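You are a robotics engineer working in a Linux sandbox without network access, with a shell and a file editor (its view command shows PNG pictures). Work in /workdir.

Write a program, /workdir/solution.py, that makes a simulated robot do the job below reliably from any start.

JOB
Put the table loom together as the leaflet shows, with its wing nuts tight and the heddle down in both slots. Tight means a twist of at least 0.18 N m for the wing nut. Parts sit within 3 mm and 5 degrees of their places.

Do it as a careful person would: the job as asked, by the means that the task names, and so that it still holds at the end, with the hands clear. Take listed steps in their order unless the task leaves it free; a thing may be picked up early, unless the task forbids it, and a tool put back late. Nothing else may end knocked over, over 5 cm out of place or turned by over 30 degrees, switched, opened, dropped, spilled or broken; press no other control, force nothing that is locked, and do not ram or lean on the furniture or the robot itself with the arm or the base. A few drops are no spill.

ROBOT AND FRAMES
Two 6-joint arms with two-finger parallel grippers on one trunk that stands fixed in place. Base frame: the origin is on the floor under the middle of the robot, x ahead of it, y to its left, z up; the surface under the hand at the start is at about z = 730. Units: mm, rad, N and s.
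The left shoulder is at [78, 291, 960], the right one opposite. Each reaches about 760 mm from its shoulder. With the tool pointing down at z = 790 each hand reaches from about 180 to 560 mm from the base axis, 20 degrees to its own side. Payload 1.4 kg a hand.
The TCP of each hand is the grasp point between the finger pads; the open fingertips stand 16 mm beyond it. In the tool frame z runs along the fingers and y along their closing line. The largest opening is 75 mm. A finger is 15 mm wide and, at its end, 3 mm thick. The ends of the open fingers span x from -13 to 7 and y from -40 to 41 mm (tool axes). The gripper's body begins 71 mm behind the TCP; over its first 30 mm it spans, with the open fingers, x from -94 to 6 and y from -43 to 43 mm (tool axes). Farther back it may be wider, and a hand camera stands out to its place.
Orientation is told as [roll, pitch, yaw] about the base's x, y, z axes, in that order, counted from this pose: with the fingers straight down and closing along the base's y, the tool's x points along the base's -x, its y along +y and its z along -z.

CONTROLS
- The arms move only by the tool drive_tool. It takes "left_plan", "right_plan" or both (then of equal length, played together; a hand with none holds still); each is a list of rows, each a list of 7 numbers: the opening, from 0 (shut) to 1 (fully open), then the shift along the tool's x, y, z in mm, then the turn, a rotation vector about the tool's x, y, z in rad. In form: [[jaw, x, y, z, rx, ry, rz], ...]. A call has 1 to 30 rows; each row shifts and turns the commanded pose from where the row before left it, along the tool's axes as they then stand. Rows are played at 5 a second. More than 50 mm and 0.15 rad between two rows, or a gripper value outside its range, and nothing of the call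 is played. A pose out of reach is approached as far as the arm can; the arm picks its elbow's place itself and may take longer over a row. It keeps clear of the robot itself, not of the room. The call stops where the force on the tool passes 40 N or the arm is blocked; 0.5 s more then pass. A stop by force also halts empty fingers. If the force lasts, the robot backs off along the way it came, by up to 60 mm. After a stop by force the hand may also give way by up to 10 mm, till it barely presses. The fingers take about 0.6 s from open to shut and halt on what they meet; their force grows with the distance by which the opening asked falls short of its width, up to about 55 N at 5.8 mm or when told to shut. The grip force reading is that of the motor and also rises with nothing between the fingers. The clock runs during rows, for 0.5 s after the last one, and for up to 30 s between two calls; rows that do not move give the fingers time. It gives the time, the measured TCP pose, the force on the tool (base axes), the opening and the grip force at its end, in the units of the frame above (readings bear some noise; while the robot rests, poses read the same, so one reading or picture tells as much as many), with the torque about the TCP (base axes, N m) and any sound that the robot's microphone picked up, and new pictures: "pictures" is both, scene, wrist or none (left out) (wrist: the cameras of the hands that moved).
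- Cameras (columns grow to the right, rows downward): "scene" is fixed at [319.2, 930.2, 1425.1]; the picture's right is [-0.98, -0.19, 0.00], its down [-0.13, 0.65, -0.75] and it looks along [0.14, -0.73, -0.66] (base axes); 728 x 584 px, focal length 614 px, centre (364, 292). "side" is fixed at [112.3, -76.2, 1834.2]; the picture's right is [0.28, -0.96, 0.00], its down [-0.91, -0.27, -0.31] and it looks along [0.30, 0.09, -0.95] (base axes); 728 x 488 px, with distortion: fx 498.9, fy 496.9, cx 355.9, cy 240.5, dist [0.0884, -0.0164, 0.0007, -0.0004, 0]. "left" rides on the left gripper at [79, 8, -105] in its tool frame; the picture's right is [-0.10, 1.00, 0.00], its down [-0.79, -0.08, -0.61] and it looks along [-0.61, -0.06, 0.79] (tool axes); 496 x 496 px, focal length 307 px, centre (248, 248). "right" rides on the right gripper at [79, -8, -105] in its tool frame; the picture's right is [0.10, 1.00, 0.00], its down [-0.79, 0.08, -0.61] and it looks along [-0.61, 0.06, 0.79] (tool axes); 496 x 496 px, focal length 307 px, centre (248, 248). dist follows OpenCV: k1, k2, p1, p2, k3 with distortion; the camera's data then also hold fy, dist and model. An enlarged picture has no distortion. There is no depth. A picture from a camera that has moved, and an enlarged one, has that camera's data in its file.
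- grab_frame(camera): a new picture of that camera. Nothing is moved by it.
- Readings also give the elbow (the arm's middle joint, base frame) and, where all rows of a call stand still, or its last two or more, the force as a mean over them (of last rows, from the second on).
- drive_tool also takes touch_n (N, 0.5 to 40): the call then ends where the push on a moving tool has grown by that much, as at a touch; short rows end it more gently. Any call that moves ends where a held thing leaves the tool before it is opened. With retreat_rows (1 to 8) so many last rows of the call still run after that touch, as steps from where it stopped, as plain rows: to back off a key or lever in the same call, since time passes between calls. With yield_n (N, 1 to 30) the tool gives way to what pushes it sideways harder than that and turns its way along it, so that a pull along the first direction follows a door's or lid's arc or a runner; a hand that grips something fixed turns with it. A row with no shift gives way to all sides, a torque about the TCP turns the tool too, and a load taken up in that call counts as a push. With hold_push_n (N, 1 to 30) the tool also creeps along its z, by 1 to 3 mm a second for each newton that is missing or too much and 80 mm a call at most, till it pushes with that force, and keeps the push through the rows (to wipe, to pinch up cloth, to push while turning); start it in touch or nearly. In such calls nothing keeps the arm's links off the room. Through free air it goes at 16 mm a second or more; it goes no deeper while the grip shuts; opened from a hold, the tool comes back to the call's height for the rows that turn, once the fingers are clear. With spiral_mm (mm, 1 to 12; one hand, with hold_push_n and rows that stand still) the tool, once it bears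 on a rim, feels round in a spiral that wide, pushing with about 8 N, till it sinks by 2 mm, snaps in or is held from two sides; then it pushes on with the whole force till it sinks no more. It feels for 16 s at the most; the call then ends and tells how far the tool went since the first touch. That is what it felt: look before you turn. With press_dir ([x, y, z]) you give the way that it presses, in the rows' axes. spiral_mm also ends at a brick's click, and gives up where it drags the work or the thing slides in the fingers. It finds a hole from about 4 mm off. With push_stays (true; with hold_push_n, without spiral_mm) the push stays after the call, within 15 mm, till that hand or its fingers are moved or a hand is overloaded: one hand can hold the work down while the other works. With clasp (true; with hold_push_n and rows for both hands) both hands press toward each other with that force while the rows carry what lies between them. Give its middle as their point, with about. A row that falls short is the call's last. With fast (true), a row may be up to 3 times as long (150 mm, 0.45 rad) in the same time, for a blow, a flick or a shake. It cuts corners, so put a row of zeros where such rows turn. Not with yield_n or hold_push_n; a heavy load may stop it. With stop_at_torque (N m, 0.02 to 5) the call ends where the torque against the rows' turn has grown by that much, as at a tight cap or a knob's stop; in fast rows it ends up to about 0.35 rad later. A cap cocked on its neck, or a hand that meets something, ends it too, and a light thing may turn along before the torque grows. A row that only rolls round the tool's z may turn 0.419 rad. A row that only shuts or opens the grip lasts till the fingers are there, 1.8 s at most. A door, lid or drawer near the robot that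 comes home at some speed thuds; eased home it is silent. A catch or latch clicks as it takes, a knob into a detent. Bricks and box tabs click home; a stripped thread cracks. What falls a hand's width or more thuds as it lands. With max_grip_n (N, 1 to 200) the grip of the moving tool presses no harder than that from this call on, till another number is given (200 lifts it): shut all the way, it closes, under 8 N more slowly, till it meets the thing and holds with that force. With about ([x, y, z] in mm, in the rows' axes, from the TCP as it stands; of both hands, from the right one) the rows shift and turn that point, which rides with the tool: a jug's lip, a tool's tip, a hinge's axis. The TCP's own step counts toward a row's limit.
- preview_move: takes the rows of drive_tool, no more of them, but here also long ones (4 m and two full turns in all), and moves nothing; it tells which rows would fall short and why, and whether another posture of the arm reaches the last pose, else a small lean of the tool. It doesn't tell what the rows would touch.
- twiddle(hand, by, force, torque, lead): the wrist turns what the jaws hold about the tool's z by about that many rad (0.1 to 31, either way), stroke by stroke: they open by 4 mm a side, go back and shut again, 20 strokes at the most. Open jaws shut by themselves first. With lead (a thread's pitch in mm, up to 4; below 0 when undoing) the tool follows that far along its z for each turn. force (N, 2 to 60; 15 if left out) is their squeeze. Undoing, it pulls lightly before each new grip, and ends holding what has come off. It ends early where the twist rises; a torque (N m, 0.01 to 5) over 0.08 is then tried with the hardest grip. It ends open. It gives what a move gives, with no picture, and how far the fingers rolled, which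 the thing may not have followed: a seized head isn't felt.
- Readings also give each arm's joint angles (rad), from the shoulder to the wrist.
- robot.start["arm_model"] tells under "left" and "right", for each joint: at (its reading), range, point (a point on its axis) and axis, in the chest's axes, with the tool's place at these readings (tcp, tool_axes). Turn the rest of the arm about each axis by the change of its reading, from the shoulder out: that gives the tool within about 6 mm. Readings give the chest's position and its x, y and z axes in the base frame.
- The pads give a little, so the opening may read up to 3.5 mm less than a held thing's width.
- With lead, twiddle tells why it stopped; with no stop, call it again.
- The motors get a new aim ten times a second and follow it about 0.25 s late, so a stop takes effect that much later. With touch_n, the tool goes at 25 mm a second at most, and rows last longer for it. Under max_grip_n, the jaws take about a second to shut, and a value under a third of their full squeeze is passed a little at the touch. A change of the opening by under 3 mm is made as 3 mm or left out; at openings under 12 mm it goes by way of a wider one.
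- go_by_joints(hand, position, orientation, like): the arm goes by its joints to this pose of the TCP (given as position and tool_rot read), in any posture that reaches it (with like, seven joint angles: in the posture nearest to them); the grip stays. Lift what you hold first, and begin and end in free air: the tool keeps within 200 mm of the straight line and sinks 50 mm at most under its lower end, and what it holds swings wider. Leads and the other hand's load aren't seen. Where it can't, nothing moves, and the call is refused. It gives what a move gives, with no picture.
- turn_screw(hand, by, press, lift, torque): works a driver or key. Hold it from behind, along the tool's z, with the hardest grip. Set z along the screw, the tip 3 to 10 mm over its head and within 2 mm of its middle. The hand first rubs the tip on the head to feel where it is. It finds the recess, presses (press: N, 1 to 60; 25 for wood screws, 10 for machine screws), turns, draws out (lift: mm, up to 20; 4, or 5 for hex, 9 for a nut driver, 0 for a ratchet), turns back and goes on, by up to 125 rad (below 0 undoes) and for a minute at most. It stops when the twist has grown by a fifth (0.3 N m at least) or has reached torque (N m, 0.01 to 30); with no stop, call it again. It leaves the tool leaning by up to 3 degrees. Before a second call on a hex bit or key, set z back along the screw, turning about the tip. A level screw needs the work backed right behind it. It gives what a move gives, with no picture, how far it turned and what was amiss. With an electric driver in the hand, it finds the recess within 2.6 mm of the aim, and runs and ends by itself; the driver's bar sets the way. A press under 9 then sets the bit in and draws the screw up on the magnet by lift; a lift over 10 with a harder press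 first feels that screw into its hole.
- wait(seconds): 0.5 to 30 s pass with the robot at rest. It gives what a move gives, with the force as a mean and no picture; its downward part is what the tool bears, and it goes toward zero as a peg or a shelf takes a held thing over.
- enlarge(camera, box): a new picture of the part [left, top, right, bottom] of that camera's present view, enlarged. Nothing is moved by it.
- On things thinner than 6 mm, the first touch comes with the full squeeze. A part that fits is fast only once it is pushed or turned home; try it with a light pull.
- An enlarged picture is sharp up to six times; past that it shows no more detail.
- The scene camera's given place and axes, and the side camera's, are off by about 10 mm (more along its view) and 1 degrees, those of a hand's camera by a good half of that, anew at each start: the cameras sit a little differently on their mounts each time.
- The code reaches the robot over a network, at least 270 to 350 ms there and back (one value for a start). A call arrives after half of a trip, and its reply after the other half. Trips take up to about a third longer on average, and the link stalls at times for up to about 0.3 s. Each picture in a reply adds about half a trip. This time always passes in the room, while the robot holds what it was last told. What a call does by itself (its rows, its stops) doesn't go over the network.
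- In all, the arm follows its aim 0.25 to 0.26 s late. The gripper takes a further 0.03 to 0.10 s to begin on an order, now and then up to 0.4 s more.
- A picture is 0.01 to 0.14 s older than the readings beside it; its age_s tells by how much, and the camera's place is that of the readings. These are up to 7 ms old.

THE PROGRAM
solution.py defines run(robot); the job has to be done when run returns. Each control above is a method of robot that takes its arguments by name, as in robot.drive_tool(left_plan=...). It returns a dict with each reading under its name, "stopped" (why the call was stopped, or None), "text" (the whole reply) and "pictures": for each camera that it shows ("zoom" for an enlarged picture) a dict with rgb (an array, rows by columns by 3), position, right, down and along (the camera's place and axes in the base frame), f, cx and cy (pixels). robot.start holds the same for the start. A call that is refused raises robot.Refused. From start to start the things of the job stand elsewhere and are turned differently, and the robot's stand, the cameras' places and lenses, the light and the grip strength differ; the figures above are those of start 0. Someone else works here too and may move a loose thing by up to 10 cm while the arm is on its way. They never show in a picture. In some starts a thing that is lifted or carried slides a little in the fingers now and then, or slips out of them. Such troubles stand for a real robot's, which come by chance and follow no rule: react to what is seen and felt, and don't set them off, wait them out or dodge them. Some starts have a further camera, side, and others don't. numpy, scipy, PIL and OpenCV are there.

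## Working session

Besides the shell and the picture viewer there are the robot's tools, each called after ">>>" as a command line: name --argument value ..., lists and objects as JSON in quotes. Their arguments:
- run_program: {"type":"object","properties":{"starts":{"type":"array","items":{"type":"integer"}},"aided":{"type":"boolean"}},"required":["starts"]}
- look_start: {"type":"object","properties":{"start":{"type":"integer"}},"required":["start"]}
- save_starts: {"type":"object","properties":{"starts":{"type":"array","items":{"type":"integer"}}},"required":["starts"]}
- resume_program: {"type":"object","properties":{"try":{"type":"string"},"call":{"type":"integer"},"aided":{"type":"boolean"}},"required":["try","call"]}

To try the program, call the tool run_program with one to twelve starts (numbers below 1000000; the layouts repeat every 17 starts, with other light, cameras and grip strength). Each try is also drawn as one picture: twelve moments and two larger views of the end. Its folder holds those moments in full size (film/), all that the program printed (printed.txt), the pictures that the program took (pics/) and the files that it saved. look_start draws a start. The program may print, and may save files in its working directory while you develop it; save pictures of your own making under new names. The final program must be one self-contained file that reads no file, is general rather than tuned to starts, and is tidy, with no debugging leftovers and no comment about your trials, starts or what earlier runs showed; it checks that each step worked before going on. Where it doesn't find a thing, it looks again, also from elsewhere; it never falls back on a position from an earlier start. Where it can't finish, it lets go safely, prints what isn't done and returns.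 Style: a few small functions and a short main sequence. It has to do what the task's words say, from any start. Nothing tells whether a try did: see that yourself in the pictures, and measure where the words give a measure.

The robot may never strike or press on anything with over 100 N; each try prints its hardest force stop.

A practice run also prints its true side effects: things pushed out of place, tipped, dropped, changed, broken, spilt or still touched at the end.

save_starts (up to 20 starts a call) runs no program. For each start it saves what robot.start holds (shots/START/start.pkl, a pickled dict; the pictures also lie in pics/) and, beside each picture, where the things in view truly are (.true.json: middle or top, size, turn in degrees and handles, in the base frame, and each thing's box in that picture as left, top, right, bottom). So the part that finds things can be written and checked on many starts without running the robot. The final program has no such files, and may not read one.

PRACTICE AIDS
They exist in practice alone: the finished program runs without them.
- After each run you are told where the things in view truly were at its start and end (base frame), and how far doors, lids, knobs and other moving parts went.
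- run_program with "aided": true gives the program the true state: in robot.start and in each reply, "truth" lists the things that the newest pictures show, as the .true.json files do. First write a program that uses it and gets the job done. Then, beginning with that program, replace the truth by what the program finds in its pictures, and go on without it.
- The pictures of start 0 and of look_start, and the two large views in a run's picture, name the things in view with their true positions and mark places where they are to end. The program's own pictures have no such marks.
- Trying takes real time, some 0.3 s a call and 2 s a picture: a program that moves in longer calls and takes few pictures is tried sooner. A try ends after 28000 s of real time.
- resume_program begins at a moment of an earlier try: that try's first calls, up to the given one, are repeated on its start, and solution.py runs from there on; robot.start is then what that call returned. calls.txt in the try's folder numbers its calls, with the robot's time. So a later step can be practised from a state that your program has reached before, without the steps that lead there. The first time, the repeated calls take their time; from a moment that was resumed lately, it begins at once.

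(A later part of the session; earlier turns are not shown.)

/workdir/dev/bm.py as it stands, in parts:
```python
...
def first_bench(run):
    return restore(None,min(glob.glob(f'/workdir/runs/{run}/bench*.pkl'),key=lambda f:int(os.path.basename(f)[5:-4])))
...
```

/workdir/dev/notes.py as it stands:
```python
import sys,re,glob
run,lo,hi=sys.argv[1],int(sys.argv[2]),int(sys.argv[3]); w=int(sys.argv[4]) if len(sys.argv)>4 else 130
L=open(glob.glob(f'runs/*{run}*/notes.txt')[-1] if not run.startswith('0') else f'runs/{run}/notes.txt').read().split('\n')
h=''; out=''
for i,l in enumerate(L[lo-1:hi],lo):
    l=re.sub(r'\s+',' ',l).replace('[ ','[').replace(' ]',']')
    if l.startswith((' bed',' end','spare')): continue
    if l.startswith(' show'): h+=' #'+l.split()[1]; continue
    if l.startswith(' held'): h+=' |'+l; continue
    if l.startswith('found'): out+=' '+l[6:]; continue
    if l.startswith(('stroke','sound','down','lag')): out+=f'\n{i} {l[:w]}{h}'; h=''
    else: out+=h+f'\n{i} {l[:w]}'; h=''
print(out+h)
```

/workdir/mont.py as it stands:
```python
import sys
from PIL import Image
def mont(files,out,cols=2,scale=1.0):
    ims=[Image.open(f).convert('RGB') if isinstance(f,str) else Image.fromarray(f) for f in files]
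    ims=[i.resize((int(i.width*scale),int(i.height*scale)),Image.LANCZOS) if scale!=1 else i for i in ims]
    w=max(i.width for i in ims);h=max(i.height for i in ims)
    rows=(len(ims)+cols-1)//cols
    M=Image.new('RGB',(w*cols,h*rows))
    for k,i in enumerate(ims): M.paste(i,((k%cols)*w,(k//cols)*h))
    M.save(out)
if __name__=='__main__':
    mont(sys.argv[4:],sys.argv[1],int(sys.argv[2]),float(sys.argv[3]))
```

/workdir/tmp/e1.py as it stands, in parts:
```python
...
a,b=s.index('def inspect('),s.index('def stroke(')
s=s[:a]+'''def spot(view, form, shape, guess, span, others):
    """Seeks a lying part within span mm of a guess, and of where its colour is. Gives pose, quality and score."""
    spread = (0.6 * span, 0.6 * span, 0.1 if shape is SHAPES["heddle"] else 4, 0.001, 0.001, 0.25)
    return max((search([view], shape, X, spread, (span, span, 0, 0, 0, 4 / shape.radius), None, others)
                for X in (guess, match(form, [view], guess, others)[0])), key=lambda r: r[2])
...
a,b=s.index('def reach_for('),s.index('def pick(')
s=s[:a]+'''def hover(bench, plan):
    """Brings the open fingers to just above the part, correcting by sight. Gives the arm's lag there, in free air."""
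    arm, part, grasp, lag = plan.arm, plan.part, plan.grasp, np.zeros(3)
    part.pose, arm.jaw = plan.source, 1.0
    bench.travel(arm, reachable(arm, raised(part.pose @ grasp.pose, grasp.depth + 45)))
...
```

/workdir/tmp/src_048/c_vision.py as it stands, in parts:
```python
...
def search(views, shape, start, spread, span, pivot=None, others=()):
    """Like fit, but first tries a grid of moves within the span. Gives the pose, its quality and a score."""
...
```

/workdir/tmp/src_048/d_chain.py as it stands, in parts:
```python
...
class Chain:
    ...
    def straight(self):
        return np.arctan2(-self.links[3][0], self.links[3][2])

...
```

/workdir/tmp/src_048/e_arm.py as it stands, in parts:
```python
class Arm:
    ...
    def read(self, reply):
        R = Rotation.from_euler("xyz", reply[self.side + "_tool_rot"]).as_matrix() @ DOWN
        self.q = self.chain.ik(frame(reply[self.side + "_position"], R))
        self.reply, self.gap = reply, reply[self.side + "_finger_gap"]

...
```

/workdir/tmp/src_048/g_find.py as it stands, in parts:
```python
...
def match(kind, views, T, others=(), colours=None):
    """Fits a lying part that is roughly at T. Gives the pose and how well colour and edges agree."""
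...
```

```bash
cd /workdir; grep -a -A22 "^#100 " runs/048_start1817/replies.txt | head -30; cat > dev/picks.py <<'E'
import re,glob,sys
import numpy as np
rows=[]
for d in sorted(glob.glob(f'runs/{sys.argv[1]}_start*')):
    R={}
    for blk in open(d+'/replies.txt').read().split('\n#'):
        m=re.match(r'#?(\d+) (\w+) (.*)',blk)
        if m: R[int(m[1])]=(m[3],blk)
    L=open(d+'/notes.txt').read().split('\n')
    for i,l in enumerate(L):
        if not l.startswith('PLAN'): continue
        w=l.split(); kind,side=w[1],w[2]; call=int(w[w.index('call')+1]); costs=w[w.index('call')-2:w.index('call')]
        hov=[];at=[];end='';halts=0
        for m in L[i+1:]:
            v=lambda m:np.array(re.search(r'\[(.*?)\]',m)[1].split(),float)
            if m.startswith('hover'): hov.append(v(m))
            if m.startswith('at grasp'): at.append(v(m))
            if m.startswith('HALT'): halts+=1
            if m.startswith(('lifted','TROUBLE')): end=m[:45]; break
        stop=int(re.search(r'call (\d+)',m)[1]) if m.startswith('TROUBLE') else 10**6
        bend=None
        for c in range(call+1,call+60):
            if c>stop: break
            if c in R and side+'_plan' in R[c][0]:
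                q=eval(re.search(side+r'_joint angles: (\[.*?\])',R[c][1])[1]); bend=q[3]
                if 'max_grip_n' in R[c][0]: break
        rows.append((bend,d[5:],i+1,kind,costs,len(hov),len(at),at[-1] if at else None,halts,end))
rows=[r for r in rows if r[0] is not None]
for r in sorted(rows,key=lambda r:r[0])[:int(sys.argv[2])]: print(*r)
print(len(rows)); 
for r in sorted(rows,key=lambda r:r[0])[int(sys.argv[2]):]:
    if r[6]>2 or r[5]>1 or 'TROUBLE' in r[-1]: print('  later',*r)
E
python dev/picks.py 04[68] 45; python -c "
exec(open('dev/bm.py').read()); b=first_bench('048_start1817'); print(b.arms[0].chain.straight(), [a.errors[:9].round(3) for a in b.arms])"
```

```text
#100 drive_tool [('left_plan', 9)]
clock: 300.1
left_position: [455.0, 444.5, 1057.9]
left_tool_rot: [0.015, -0.449, -0.026]
left_force: [-3.3, -0.7, -2.7]
left_wrist_torque: [0.06, 0.08, 0.01]
left_finger_gap: 75.0
left_gripper_force: 0.1
left_joint angles: [-0.375, 0.407, 0.0, 1.033, 1.279, 1.415, -0.363]
left_elbow: [176.0, 346.1, 1202.8]
right_position: [188.9, -410.5, 1002.9]
right_tool_rot: [0.0, 0.11, -0.583]
right_force: [1.8, -0.3, 1.4]
right_wrist_torque: [-0.02, -0.02, -0.02]
right_finger_gap: 48.0
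right_gripper_force: 0.0
right_joint angles: [-0.675, -0.122, 0.0, 1.874, 1.499, 1.581, -0.093]
right_elbow: [49.9, -291.9, 1221.8]
left joints allow a turn about the tool's z of: [1.745, -2.443]
chest position: [-0.2, -0.1, 960.2]
chest axes: [[1.0, 0.0, 0.0], [0.0, 1.0, 0.0], [0.0, 0.0, 1.0]]
#102 drive_tool [('left_plan', 19)]
clock: 305.4
0.314 046_start1785 145 rail ['0.75', '0.9'] 0 4 [19.91  5.08 -7.58] 0 TROUBLE the hand does not get at the rail cal
0.318 046_start1791 260 beam ['1.8', '3.61'] 0 3 [-2.09  0.99 -2.53] 0 lifted 25.4
0.323 046_start1798 630 nut ['0.45', '2.9'] 0 4 [-1.86  1.89 -2.04] 0 lifted 13.3
0.333 046_start1791 595 nut ['0.9', '1.56'] 0 4 [ 7.3   1.65 -2.02] 2 TROUBLE the hand does not get at the nut call
0.379 048_start1802 468 nut ['1.32', '1.3'] 1 2 [-9.14 -0.86 -1.76] 0 TROUBLE the nut is not where it should be cal
0.38 046_start1795 561 nut ['1.84', '2.17'] 0 2 [-0.86 -1.19 -1.46] 0 TROUBLE the fingers have missed the nut call 
0.391 046_start1801 637 block ['0.68', '1.41'] 0 1 [ 14.15  -4.8  -31.78] 1 TROUBLE the block is not where it should be c
0.464 048_start1810 909 nut ['0.68', '2.73'] 3 4 [ 1.91 -2.57 -1.64] 0 lifted 12.5
0.471 046_start1797 47 shuttle ['1.12', '1.43'] 0 2 [-1.91 -0.11 -2.  ] 0 lifted 27.5
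0.48 048_start1817 78 shuttle ['0.0', '1.38'] 3 1 [10.98  0.58 -2.83] 0 TROUBLE the shuttle is not where it should be
0.487 048_start1810 883 nut ['0.68', '0.99'] 1 2 [ 6.1  -4.15 -1.5 ] 1 TROUBLE the nut is not where it should be cal
0.496 048_start1817 35 shuttle ['0.22', '0.48'] 3 4 [ 29.3    5.8  -17.72] 0 TROUBLE the hand does not get at the shuttle 
0.499 046_start1801 88 riser ['0.0', '0.56'] 0 4 [ 2.39 -2.65 -0.49] 0 lifted 22.0
0.501 048_start1808 836 heddle ['1.2', '2.63'] 2 2 [ 2.78  2.66 -1.41] 0 lifted 7.2
0.506 048_start1816 786 nut ['2.48', '4.05'] 3 4 [ 40.35  12.53 -19.49] 4 TROUBLE the hand does not get at the nut call
0.513 048_start1804 863 block ['0.31', '0.76'] 3 4 [-0.64 -0.37 -2.88] 0 lifted 49.4
0.532 046_start1794 141 shuttle ['3.9', '5.82'] 0 4 [ 0.84  1.35 -3.85] 0 TROUBLE the fingers have missed the shuttle c
0.546 048_start1808 788 block ['0.68', '1.11'] 1 1 [-0.14  0.84 -0.17] 0 lifted 21.4
0.548 046_start1800 121 shuttle ['0.75', '3.43'] 0 0 None 0 TROUBLE the shuttle is not where it should be
0.562 046_start1785 451 nut ['0.9', '3.47'] 0 4 [ 0.93  0.58 -2.54] 0 lifted 13.3
0.572 048_start1808 815 heddle ['1.01', '1.2'] 1 4 [-3.84  2.71 20.65] 0 TROUBLE the hand does not get at the heddle c
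0.586 046_start1797 143 riser ['0.9', '1.51'] 0 1 [-0.3   0.61 -1.71] 0 lifted 22.1
0.588 048_start1814 203 riser ['0.9', '1.48'] 1 2 [ 0.75  0.93 -0.04] 0 lifted 22.6
0.614 048_start1811 39 shuttle ['2.4', '3.53'] 1 4 [ 1.53  1.18 -4.67] 0 lifted 27.7
0.621 046_start1800 20 shuttle ['0.22', '0.49'] 0 0 None 0 TROUBLE the shuttle is not where it should be
0.648 046_start1791 719 block ['0.68', '1.11'] 0 2 [-1.54 -0.78  0.21] 0 lifted 21.2
0.667 046_start1787 45 shuttle ['0.0', '0.38'] 0 2 [-0.71 -1.52 -1.32] 0 lifted 27.6
0.668 046_start1794 42 shuttle ['2.4', '3.51'] 0 4 [ 0.25  0.5  -4.65] 1 lifted 0.0
0.668 048_start1803 691 block ['0.9', '1.37'] 1 2 [-0.63 -1.16 -2.24] 0 lifted 21.4
0.672 046_start1790 519 nut ['0.9', '1.19'] 0 3 [ 1.65 -0.88 -2.28] 0 lifted 13.1
0.677 046_start1798 841 heddle ['1.26', '1.58'] 0 1 [-1.37  0.82  1.12] 0 lifted 7.1
0.698 048_start1814 51 shuttle ['1.35', '2.21'] 1 3 [-1.12  2.71 -1.44] 0 lifted 27.5
0.709 046_start1785 696 nut ['4.12', '4.13'] 0 1 [-1.77 -1.32 -0.41] 0 lifted 7.4
0.71 046_start1801 651 block ['1.21', '1.51'] 0 1 [ 0.08  0.28 -1.63] 0 lifted 49.3
0.712 048_start1802 746 nut ['4.12', '4.2'] 1 1 [ 0.04  1.08 -1.47] 0 lifted 7.6
0.716 048_start1815 963 block ['0.0', '0.25'] 1 1 [-0.08 -0.11  1.21] 0 lifted 21.2
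0.717 046_start1798 607 nut ['0.45', '1.12'] 0 4 [ 9.41 -8.56 -2.25] 0 TROUBLE the hand does not get at the nut call
0.717 048_start1803 20 shuttle ['0.0', '0.28'] 1 1 [ 1.03 -1.31  0.22] 0 lifted 27.5
0.723 048_start1815 990 heddle ['1.26', '1.57'] 1 1 [0.88 1.32 0.26] 0 lifted 7.1
0.726 046_start1791 741 heddle ['1.01', '1.31'] 0 2 [ 0.77 -0.24 -1.56] 0 lifted 6.9
0.735 046_start1791 618 nut ['0.9', '3.04'] 0 1 [-1.04  0.8  -1.07] 0 lifted 13.4
0.744 046_start1787 540 nut ['0.9', '1.09'] 0 1 [-1.67  0.2  -1.71] 0 lifted 13.1
0.745 046_start1785 378 nut ['1.32', '1.61'] 0 4 [ 3.28 -9.93 -1.07] 0 TROUBLE the hand does not get at the nut call
0.757 046_start1795 453 nut ['0.68', '0.96'] 0 1 [-0.36 -1.2  -1.44] 0 lifted 13.2
0.773 048_start1804 638 nut ['0.9', '1.12'] 1 1 [ 1.16 -1.14 -1.58] 0 lifted 13.0
439
  later 0.775 046_start1794 188 shuttle ['4.02', '3.98'] 0 2 [-0.65  0.81 -1.93] 0 TROUBLE the fingers have missed the shuttle c
  later 0.777 046_start1794 111 shuttle ['3.6', '4.76'] 0 2 [-1.63  2.16 -2.73] 0 TROUBLE the fingers have missed the shuttle c
  later 0.819 046_start1791 324 nut ['0.0', '0.21'] 0 3 [ 0.96  0.71 -1.85] 0 lifted 13.4
  later 0.82 048_start1808 87 riser ['0.68', '0.81'] 0 0 None 0 TROUBLE the riser is not where it should be c
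  later 0.857 046_start1785 405 nut ['1.91', '2.22'] 0 2 [ 0.59  1.77 -2.66] 0 TROUBLE the fingers have missed the nut call 
  later 0.88 048_start1808 107 riser ['0.68', '0.86'] 1 4 [ 0.27 -0.07 -5.33] 0 lifted 21.8
  later 0.885 048_start1808 629 nut ['0.9', '1.56'] 3 4 [-1.2 -0.9 -9.5] 1 TROUBLE the hand does not get at the nut call
  later 0.902 046_start1794 81 shuttle ['3.15', '4.05'] 0 2 [ 1.27  1.87 -2.2 ] 0 TROUBLE the fingers have missed the shuttle c
  later 0.923 046_start1785 426 nut ['2.28', '2.53'] 0 2 [ 0.34  1.57 -2.32] 0 TROUBLE the fingers have missed the nut call 
  later 0.929 046_start1791 79 riser ['0.68', '0.8'] 0 3 [ 0.08  0.14 -2.86] 0 lifted 22.3
  later 0.946 046_start1791 105 riser ['0.68', '0.86'] 0 4 [ 3.61  0.29 -8.07] 0 TROUBLE the hand does not get at the riser ca
  later 0.951 048_start1808 299 beam ['1.8', '3.81'] 1 4 [-0.53 -0.95 -2.2 ] 0 lifted 25.4
  later 0.955 046_start1791 162 riser ['0.9', '0.97'] 0 3 [-1.33 -0.09 -0.26] 0 lifted 22.1
  later 1.002 046_start1800 44 shuttle ['0.45', '1.0'] 0 0 None 0 TROUBLE the shuttle is not where it should be
  later 1.005 048_start1816 768 nut ['2.26', '2.49'] 1 1 [ 0.02 -1.84 -1.74] 0 TROUBLE the fingers have missed the nut call 
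  later 1.087 048_start1802 92 riser ['0.0', '0.12'] 0 0 None 0 TROUBLE the riser is not where it should be c
  later 1.131 046_start1787 98 riser ['0.0', '0.04'] 0 4 [-1.79  1.87 -0.37] 0 lifted 22.5
  later 1.154 046_start1787 68 riser ['0.0', '0.0'] 0 3 [-0.39  0.35 -0.65] 0 lifted 22.8
  later 1.253 046_start1798 118 riser ['0.0', '0.0'] 0 3 [-0.09 -1.12 -0.78] 0 lifted 22.7
  later 1.319 046_start1800 100 shuttle ['0.9', '2.45'] 0 0 None 0 TROUBLE the shuttle is not where it should be
  later 1.354 046_start1800 77 shuttle ['1.2', '1.82'] 0 0 None 0 TROUBLE the shuttle is not where it should be
  later 1.452 048_start1811 87 riser ['0.0', '0.0'] 0 0 None 0 TROUBLE the riser is not where it should be c
  later 1.567 048_start1815 462 nut ['0.0', '0.35'] 1 4 [ 0.63  0.71 -3.59] 0 lifted 13.4
  later 1.632 048_start1802 764 nut ['0.0', '0.18'] 1 3 [ 0.8  -1.22 -1.89] 0 lifted 13.5
  later 1.691 048_start1804 155 riser ['0.0', '0.25'] 0 0 None 0 TROUBLE the riser is not where it should be c
  later 1.843 048_start1804 367 nut ['0.3', '0.59'] 1 4 [-0.96 -0.36 -3.69] 0 lifted 13.2
  later 1.874 048_start1802 316 nut ['0.0', '0.11'] 1 4 [ 0.84  0.5  -2.91] 0 lifted 13.5
  later 1.993 046_start1787 689 nut ['0.6', '1.8'] 0 4 [  3.37   3.43 -15.97] 0 TROUBLE the hand does not get at the nut call
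  later 2.0 048_start1804 728 nut ['0.6', '2.08'] 1 4 [-1.77 -1.3  -5.47] 0 lifted 12.8
  later 2.011 046_start1787 710 nut ['0.6', '3.74'] 0 4 [ 0.99  1.11 -2.96] 0 lifted 13.3
  later 2.012 046_start1785 709 nut ['0.6', '0.67'] 0 3 [-0.33 -0.23 -2.85] 0 lifted 13.3
  later 2.131 048_start1802 300 nut ['0.0', '0.11'] 0 0 None 0 TROUBLE the nut is not where it should be cal
  later 2.204 046_start1788 42 riser ['0.0', '0.01'] 0 0 None 0 TROUBLE the riser is not where it should be c
  later 2.217 046_start1785 266 nut ['0.0', '0.11'] 0 0 None 0 TROUBLE the nut is not where it should be cal
  later 2.45 048_start1802 438 nut ['0.9', '1.01'] 0 0 None 0 TROUBLE the nut is not where it should be cal
  later 2.503 046_start1785 364 nut ['0.9', '1.0'] 0 0 None 0 TROUBLE the nut is not where it should be cal
  later 2.527 048_start1802 496 nut ['0.9', '2.95'] 0 0 None 0 TROUBLE the nut is not where it should be cal
  later 2.546 048_start1802 422 nut ['0.9', '1.02'] 0 0 None 0 TROUBLE the nut is not where it should be cal
  later 2.581 048_start1802 454 nut ['0.9', '1.82'] 0 0 None 0 TROUBLE the nut is not where it should be cal
  later 2.642 048_start1802 29 shuttle ['0.9', '0.93'] 1 4 [-1.04  0.52 -3.54] 0 lifted 27.4
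0.23990319312240055 [array([ 0.01, -0.01,  0.  ,  0.01,  0.  , -0.01,  0.  ,  0.  ,  0.  ]), array([ 0.  ,  0.  , -0.02, -0.1 , -0.01,  0.02,  0.  ,  0.  ,  0.  ])]
```

```bash
cd /workdir; python dev/notes.py 048_start1810 883 945 150 | grep -av "rival"; python dev/notes.py 048_start1808 629 640 140 | grep -av rival; python dev/notes.py 048_start1816 768 850 150 | grep -av rival
```

```text
883 PLAN nut left [509. -92.] [404. 190. 804.] 0.68 0.99 call 805 t 9512.75
884 inspect nut [5.73 -10.5 2.5] [6.05 -10.69 2.37] -2.03 0.64 0.59 #180
886 inspect nut [1.18 -1.82 -1.98] [-0.38 -0.9 -0.79] 0.06 0.64 0.57 #181
888 hover [3.96 -3.37 0.16] [1.21 0.33 0.78] F [5.2, -4.7, -1.2]
889 inspect nut [3.11 -2.26 -6.5] [2.48 -1.89 -6.23] 0.14 0.6 0.53 #182
892 at grasp [0.86 0.37 -9.42] [-1.36 2.74 -8.79] F [-4.5, 3.6, 0.4]
893 inspect nut [5.36 -0.53 -0.76] [3.74 0.38 0.11] 0.37 0.61 0.54 #183
896 at grasp [6.1 -4.15 -1.5] [1.23 -2.11 -3.24] F [-12.3, 11.5, 3.7]
897 HALT stopped in row 3 (left hand): the force on the tool passed its limit at 40 N (the readings are from after the stop); the commanded pose is now th
898 inspect nut [-24.11 -4.43 0.81] [-23.86 -5.95 0.52] -10.44 0.27 0.09 #184
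901 TROUBLE the nut is not where it should be call 823 bed[349, 73, 770] -81/0; riser[449, -19, 757] -17/0; riser[416, 189, 757] 61/0; riser[249, 163, 757 heddle [529. 129. 738.] 0.66 block [313. -371. 730.] 0.6 block [686. -129. 730.] 0.46 nut [508. -92. 730.] 0.34
909 PLAN nut left [508. -92.] [405. 190. 804.] 0.68 2.73 call 858 t 9606.78
910 inspect nut [5.87 -9.87 1.91] [5.6 -9.6 2.06] -2.22 0.67 0.59 #185
912 inspect nut [3.08 -3.82 -1.22] [1.3 -2.77 0.] -0.14 0.65 0.58 #186
914 hover [5.69 -7.06 8.8] [4.24 -4.17 8.63] F [6.9, -6.8, -1.0]
915 inspect nut [5.74 -3.73 -0.75] [3.17 -2.28 1.02] 0.23 0.63 0.58 #187
917 hover [8.26 -6.71 0.66] [1.62 -2.12 6.26] F [9.4, -9.6, -2.9]
918 inspect nut [-3.05 3.21 -3.65] [-5.26 4.49 -1.92] -0.01 0.66 0.57 #188
920 hover [6.04 -4.5 -5.58] [1.74 -1.72 3.17] F [1.8, -1.3, -0.6]
921 inspect nut [4.42 -0.57 -6.7] [3.87 -0.29 -6.48] 0.12 0.59 0.54 #189
924 at grasp [-0.82 1.05 -12.8] [-3.48 -0.47 -8.51] F [-9.9, 8.3, 1.3]
925 inspect nut [0.49 0.13 -2.23] [-0.69 0.77 -1.62] 0.15 0.61 0.52 #190
928 at grasp [1.25 -1.38 -3.07] [-0.71 -2.77 -3.65] F [-3.1, 2.5, 0.8]
929 inspect nut [3.46 -2.72 -6.41] [2.41 -2.17 -5.73] -0.06 0.61 0.55 #191
931 at grasp [-0.32 -0.58 -7.31] [-3.94 -0.65 -7.33] F [-0.7, 0.0, 0.0]
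932 inspect nut [0.19 -2.77 -0.92] [-1.41 -1.96 -0.14] 0.38 0.62 0.53 #192
935 at grasp [1.91 -2.57 -1.64] [-0.17 -1.44 -2.3] F [-2.9, 4.0, 0.2]
936 gripped 12.5 14.66
937 lifted 12.5
941 lag [0.01 -0.72 -0.51] | held 0.6 [-1.09 0.32 5.32 0.37 0.31 -0.86] 12.5 #193
945 stroke nut 0 [0.72 1.93 -0.77 -0.15 -1.49 0.3] [-0.77 -0.77] F [-4.1, 1.8, 11.5] err [-0.6 1.6 -0.8 1.] | held 0.59 [-0.98 0.24 5.55 0.2 -0.65 -0.86] 12.5 #194

629 PLAN nut right [654. -129.] [379. 131. 804.] 0.9 1.56 call 662 t 8913.79
630 inspect nut [3.68 4.47 -5.42] [3.56 4.25 -5.26] 0.47 0.67 0.56 #147
632 inspect nut [2.44 4.22 1.11] [0.62 1.29 2.44] -0.24 0.67 0.56 #148
634 hover [14.8 4.71 25.3] [10.28 2.29 22.75] F [9.0, 0.6, -0.9]
635 inspect nut [-0.77 1.56 -1.54] [-1.56 0.31 -0.77] 0.7 0.66 0.54 #149
638 hover [15.57 4.55 0.94] [9.35 1.36 19.85] F [5.6, 0.3, -0.6]
639 inspect nut [0.99 -1.34 -1.63] [0.42 -2.34 -0.9] -0.13 0.67 0.53 #150

768 PLAN nut right [710. -155.] [360. 240. 730.] 2.26 2.49 call 707 t 9201.31
769 inspect nut [5.36 1.77 -4.7] [3.08 0.79 -3.23] -4.84 0.66 0.54 #184
772 inspect nut [2. 5.05 -0.34] [-0.82 3.96 0.64] -1.53 0.63 0.56 #185
774 hover [0.69 5.15 2.53] [1.51 0.96 1.8] F [-0.9, 0.1, 2.1]
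775 inspect nut [3.01 0.45 -0.81] [0.53 -0.45 -0.37] -0.5 0.65 0.54 #186
778 at grasp [0.02 -1.84 -1.74] [0.5 -0.62 -0.73] F [-6.5, -1.6, 2.0]
779 gripped 0.0 31.59
780 TROUBLE the fingers have missed the nut call 720 bed[469, 27, 770] -91/0; riser[553, -78, 757] -142/0; riser[385, 133, 757] -144/0; riser[383, -77, 75 heddle [647. 47. 738.] 0.66 block [438. -247. 730.] 0.51 block [382. -440. 730.] 0.51 nut [735. -147. 730.] 0.43
786 PLAN nut right [735. -147.] [360. 240. 730.] 2.48 4.05 call 755 t 9282.48
787 inspect nut [10.87 0.75 -4.28] [9.19 0.62 -3.4] -7.09 0.64 0.56 #187
789 inspect nut [9.88 5.27 0.12] [6.35 5.57 1.16] 0.08 0.56 0.54 #188
792 hover [14.04 5.87 3.08] [-0.17 -1.5 1.82] F [4.0, 0.6, 0.6]
793 inspect nut [-0.75 -1.82 -1.54] [-4.38 -1.44 -0.33] 0.18 0.57 0.55 #189
795 hover [10.8 2.22 0.81] [-0.83 -1.16 2.05] F [-9.5, -2.7, 1.5]
796 inspect nut [5.25 -2.15 -0.97] [1.74 -1.93 0.06] -0.13 0.57 0.55 #190
799 hover [13.39 2.97 1.27] [-0.76 1.08 2.71] F [1.4, 0.6, 0.9]
800 HALT stopped in row 7 (right hand): the force on the tool passed its limit at 40 N (the readings are from after the stop); the commanded pose is now t
801 inspect nut [9.44 0.27 -9.13] [7.47 0.41 -8.34] -2.57 0.59 0.08 #191
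804 at grasp [30.37 6.01 -7.28] [5.3 0.94 11.9] F [5.0, 1.6, -1.5]
805 HALT stopped in row 10 (right hand): the force on the tool passed its limit at 40 N (the readings are from after the stop); the commanded pose is now 
806 inspect nut [-1.85 0.91 -10.78] [-2.77 0.88 -10.46] 7.35 0.6 0.04 #192
809 at grasp [34.74 10.18 -9.34] [2.71 0.99 9.52] F [2.0, 0.4, -0.6]
810 HALT stopped in row 12 (right hand): the force on the tool passed its limit at 40 N (the readings are from after the stop); the commanded pose is now 
811 inspect nut [1.59 -0.79 -4.88] [-3.14 -0.51 -3.99] 1.83 0.58 0.58 #193
813 at grasp [32.45 11.3 -2.57] [6.1 1.95 10.05] F [-14.0, -4.1, 3.0]
814 HALT stopped in row 6 (right hand): the force on the tool passed its limit at 40 N (the readings are from after the stop); the commanded pose is now t
815 inspect nut [1.58 -1.23 -12.29] [2.2 -1.62 -13.2] -0.61 0.57 0.06 #194
818 at grasp [40.35 12.53 -19.49] [-3.03 -0.91 3.31] F [-4.6, -1.4, -0.7]
819 TROUBLE the hand does not get at the nut call 779 bed[469, 27, 770] -91/0; riser[553, -78, 757] -142/0; riser[385, 133, 757] -144/0; riser[383, -77, 7 heddle [645. 46. 738.] 0.63 block [438. -247. 730.] 0.49 block [382. -441. 730.] 0.48 nut [734. -147. 730.] 0.44
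825 PLAN nut right [734. -147.] [380. 280. 730.] 4.11 4.34 call 815 t 9391.83
826 inspect nut [4.05 2.49 -4.43] [3.02 1.81 -3.73] -5.95 0.64 0.59 #195
828 inspect nut [0.19 3.6 0.8] [-1.22 2.56 1.34] -0.22 0.65 0.55 #196
831 hover [-0.1 1.23 2.52] [1.04 -1.41 1.1] F [-6.3, -2.8, 1.8]
832 inspect nut [1.92 1.27 -0.32] [0.37 0.03 0.02] 1.11 0.65 0.54 #197
835 at grasp [-0.34 -0.78 -1.] [0.08 -1.56 -0.4] F [-5.4, -1.9, 2.3]
836 gripped 7.4 9.05
837 lifted 7.7
839 down [-0.11 4.1 1.05 1.37 0.06 0.02] F [-3.2, -4.9, 3.4] | held 0.64 [0.81 -0.84 1.01 -0.57 2.61 -3.65] 7.7
840 inspect nut [1.48 2.39 0.43] [0.81 0.2 1.21] 1.97 0.62 0.57 #198
842 TRUE ['nut[389, 278, 739] -16/0']
843 PLAN nut left [382. 284.] [546. 134. 804.] 0.45 0.53 call 837 t 9446.42
844 inspect nut [6.94 -3.89 -5.1] [5.05 -3.13 -2.57] 1.81 0.66 0.56 #199
846 inspect nut [2.3 -0.57 -1.86] [-0.1 0.24 0.54] 0.58 0.68 0.56 #200
848 hover [1.86 2.2 2.69] [2. 1.99 2.17] F [0.4, 0.5, 1.8]
849 inspect nut [1.64 1.61 -2.35] [0.14 2.23 -1.12] -0.13 0.61 0.55 #201
```

```bash
cd /workdir; d=runs/048_start1808; python mont.py tmp/a.png 4 0.8 $d/show_19[3-9].jpg $d/show_20[0-3].jpg; python dev/notes.py 048_start1810 335 465 150 | grep -av "rival" | cut -c1-210 | awk 'NR<32 || NR>50'
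```

```text
335 HALT stopped in row 9 (left hand): the force on the tool changed by as much as was asked; the commanded pose now lies on the row's line, as far along 
336 home 0 [-5.79 -5.73 25.94 -2.77 2.33 -0.04] F [1.7, -0.7, 0.9] True
337 HALT stopped in row 9 (left hand): the force on the tool changed by as much as was asked; the commanded pose now lies on the row's line, as far along 
338 home 1 [-5.85 -4.84 25.93 -1.37 1.08 0.18] F [0.4, -0.4, 0.4] True
339 HALT stopped in row 9 (left hand): the force on the tool changed by as much as was asked; the commanded pose now lies on the row's line, as far along 
340 home 2 [-5.49 -4.75 26.37 -0.38 -0.27 0.16] F [-1.0, -0.1, 1.2] True
341 HALT stopped in row 9 (left hand): the force on the tool changed by as much as was asked; the commanded pose now lies on the row's line, as far along 
342 home 3 [-3.7 -4.24 26.19 0.93 0.83 0.08] F [-0.8, -1.3, 0.2] True | held 0.46 [1.39 -1.42 -2.46 -0.4 -1.07 1.94] 4.5 #66
347  side 0.24 [-13.38 -0. -4.84 -0. -0.77 -0.]
349 stroke rail 10 [-1.37 -1.14 -17.99 -3.08 2.35 -0.21] [-14.6 -21.38] F [-2.6, -4.2, 3.2] err [1.5 -1.1 24. 3.] #67
350 HALT stopped in row 10 (left hand): the force on the tool changed by as much as was asked; the commanded pose now lies on the row's line, as far along
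351 home 0 [-5.91 -4.84 25.27 -2.58 2.67 0.08] F [1.1, 0.9, -0.3] True
352 HALT stopped in row 8 (left hand): the force on the tool changed by as much as was asked; the commanded pose now lies on the row's line, as far along 
353 home 1 [-5.38 -4.79 25.38 -1.17 0.84 0.09] F [0.0, -0.1, -0.3] True
354 HALT stopped in row 9 (left hand): the force on the tool changed by as much as was asked; the commanded pose now lies on the row's line, as far along 
355 home 2 [-4.77 -4.44 25.48 -0.67 0.02 0.18] F [0.0, 0.7, -0.3] True
356 HALT stopped in row 10 (left hand): the force on the tool changed by as much as was asked; the commanded pose now lies on the row's line, as far along
357 home 3 [-3.55 -4.31 25.49 0.78 0.87 0.14] F [-0.4, -0.7, 1.0] True | held 0.48 [1.35 -1.35 -1.81 -0.37 -0.91 1.7] 4.5 #68
362  side 0.24 [-13.51 -0. -3.99 -0. -0.88 -0.]
364 stroke rail 11 [-1.22 -1.24 -18.71 -3.11 2.5 -0.25] [-15.11 -22.3] F [-2.3, -5.2, 3.5] err [1.4 -1.9 23.3 4.] #69
365 HALT stopped in row 9 (left hand): the force on the tool changed by as much as was asked; the commanded pose now lies on the row's line, as far along 
366 home 0 [-5.75 -4.94 24.41 -3.14 2.66 0.04] F [-0.1, 0.4, 1.0] True
367 HALT stopped in row 9 (left hand): the force on the tool changed by as much as was asked; the commanded pose now lies on the row's line, as far along 
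368 home 1 [-5.83 -4.72 24.8 -1.05 0.9 -0.09] F [0.0, 0.6, 0.4] True
369 HALT stopped in row 7 (left hand): the force on the tool changed by as much as was asked; the commanded pose now lies on the row's line, as far along 
370 home 2 [-5.53 -4.25 25.23 -0.73 0.18 0.07] F [-0.8, 0.4, 0.3] True
371 HALT stopped in row 9 (left hand): the force on the tool changed by as much as was asked; the commanded pose now lies on the row's line, as far along 
372 home 3 [-4.59 -4.51 24.72 0.67 1.08 -0.01] F [0.2, -0.3, -0.1] True | held 0.49 [1.43 -1.29 -1.27 -0.38 -1.1 1.86] 4.5 #70
377  side 0.23 [1.65 -0. -2.93 -0. -0.83 -0.]
379 stroke rail 12 [-1.14 -1.3 -18.01 -3.22 2.5 -0.26] [-14.41 -21.61] F [-2.1, -3.8, 2.8] err [1.5 -1.8 22.9 4.] #71
409 stroke rail 14 [-1.27 -1.31 -18.27 -3.12 2.64 -0.09] [-14.46 -22.08] F [-2.0, -4.0, 3.4] err [0.4 -0.9 21.7 4.] #75
410 HALT stopped in row 10 (left hand): the force on the tool changed by as much as was asked; the commanded pose now lies on the row's line, as far along
411 home 0 [-5.64 -4.99 23.38 -2.82 2.59 0.15] F [1.5, -0.1, 1.4] True
412 HALT stopped in row 10 (left hand): the force on the tool changed by as much as was asked; the commanded pose now lies on the row's line, as far along
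413 home 1 [-5.8 -4.93 23.83 -1.18 0.94 0.18] F [2.8, -2.2, 0.1] True
414 HALT stopped in row 8 (left hand): the force on the tool changed by as much as was asked; the commanded pose now lies on the row's line, as far along 
415 home 2 [-5.49 -4.59 23.63 -0.67 0.17 0.33] F [0.1, 1.1, 0.6] True
416 HALT stopped in row 9 (left hand): the force on the tool changed by as much as was asked; the commanded pose now lies on the row's line, as far along 
417 home 3 [-3.89 -4. 23.57 0.59 1.16 0.1] F [-0.6, 0.4, -0.9] True | held 0.52 [1.68 -1.19 -0.8 -0.31 -1.16 2.07] 4.5 #76
422  side 0.26 [1.99 -0.01 -2.77 -0.01 -0.06 -0.]
424 stroke rail 15 [-1.51 -0.86 -17.32 -3.77 1.31 -0.15] [-15.43 -19.21] F [-3.7, -3.4, 2.9] err [0.6 -2.6 21.6 4.] #77
425 HALT stopped in row 10 (left hand): the force on the tool changed by as much as was asked; the commanded pose now lies on the row's line, as far along
426 home 0 [-5.09 -5.41 22.84 -2.42 1.87 -0.06] F [-0.6, 0.0, 0.8] True
427 HALT stopped in row 10 (left hand): the force on the tool changed by as much as was asked; the commanded pose now lies on the row's line, as far along
428 home 1 [-5.31 -4.77 22.95 -1.21 0.86 0.09] F [0.3, -0.3, 0.6] True
429 HALT stopped in row 10 (left hand): the force on the tool changed by as much as was asked; the commanded pose now lies on the row's line, as far along
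430 home 2 [-5.32 -5.03 23.19 -0.59 -0.03 0.17] F [0.5, 0.2, 1.2] True
431 HALT stopped in row 8 (left hand): the force on the tool changed by as much as was asked; the commanded pose now lies on the row's line, as far along 
432 home 3 [-4.05 -4.52 23.1 0.96 1.07 -0.09] F [-0.5, 0.6, 0.1] True | held 0.47 [1.39 -1.35 -2.24 -0.38 -1. 1.84] 4.5 #78
437  side 0.22 [-17.69 -0. -3.69 -0. -1.38 -0.]
439 stroke rail 16 [-1.37 -1.04 -18.53 -3.1 2.58 -0.18] [-14.81 -22.25] F [-2.6, -4.3, 1.6] err [1. -2.2 22.4 4.] #79
440 HALT stopped in row 10 (left hand): the force on the tool changed by as much as was asked; the commanded pose now lies on the row's line, as far along
441 home 0 [-5.51 -5.17 24.1 -2.5 2.62 -0.04] F [1.3, -1.2, 0.2] True
442 HALT stopped in row 9 (left hand): the force on the tool changed by as much as was asked; the commanded pose now lies on the row's line, as far along 
443 home 1 [-5.8 -4.61 24.02 -1.27 1.08 0.12] F [-0.6, -0.5, 0.4] True
444 HALT stopped in row 9 (left hand): the force on the tool changed by as much as was asked; the commanded pose now lies on the row's line, as far along 
445 home 2 [-5.95 -4.92 24.44 -0.71 0.24 0.15] F [0.2, 0.4, 0.6] True
446 HALT stopped in row 9 (left hand): the force on the tool changed by as much as was asked; the commanded pose now lies on the row's line, as far along 
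447 home 3 [-4.23 -4.15 24.15 0.62 0.98 0.05] F [-0.1, 0.5, 0.4] True | held 0.62 [1.61 -1.12 -0.85 -0.3 -3.16 0.79] 4.5 #80
452  side 0.25 [1.35 -0.01 -3.33 -0. 1.11 -0.]
454 stroke rail 17 [-0.88 -0.53 -18.74 -3.64 0.48 -0.19] [-18.05 -19.43] F [-3.2, -4.0, 2.3] err [0.1 -1.4 22.2 4.] #81
455 HALT stopped in row 9 (left hand): the force on the tool changed by as much as was asked; the commanded pose now lies on the row's line, as far along 
456 home 0 [-4.59 -4.79 23.07 -2.82 1.41 -0.17] F [0.7, -0.1, 0.8] True
457 home 1 [-4.95 -5.09 20.36 -1.12 0.59 -0.02] F [-0.6, 0.6, 12.9] False
458 HALT stopped in row 9 (left hand): the force on the tool changed by as much as was asked; the commanded pose now lies on the row's line, as far along 
459 home 2 [-5.21 -4.36 23.29 -0.75 0.33 0.23] F [0.2, -0.3, 1.6] True
460 HALT stopped in row 10 (left hand): the force on the tool changed by as much as was asked; the commanded pose now lies on the row's line, as far along
461 home 3 [-3.79 -3.63 23.11 0.66 1.08 0.3] F [-1.6, 0.8, 1.2] True
462 TROUBLE the rail does not go on call 403 bed[351, 74, 770] -81/0; riser[452, -16, 757] -17/0; riser[418, 191, 757] 62/0; riser[251, 164, 757] -154/0; 
464 down [-4.48 -0.49 14.49 -0.04 1.21 0.11] F [-0.4, -1.4, 12.1] | held 0.33 [0.96 -1. -0.83 -0.23 -1.42 1.31] 4.5
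465 inspect rail [-1.27 1.3 -11.54] [-1.27 1.3 -11.54] -0.65 0.68 0.68
```

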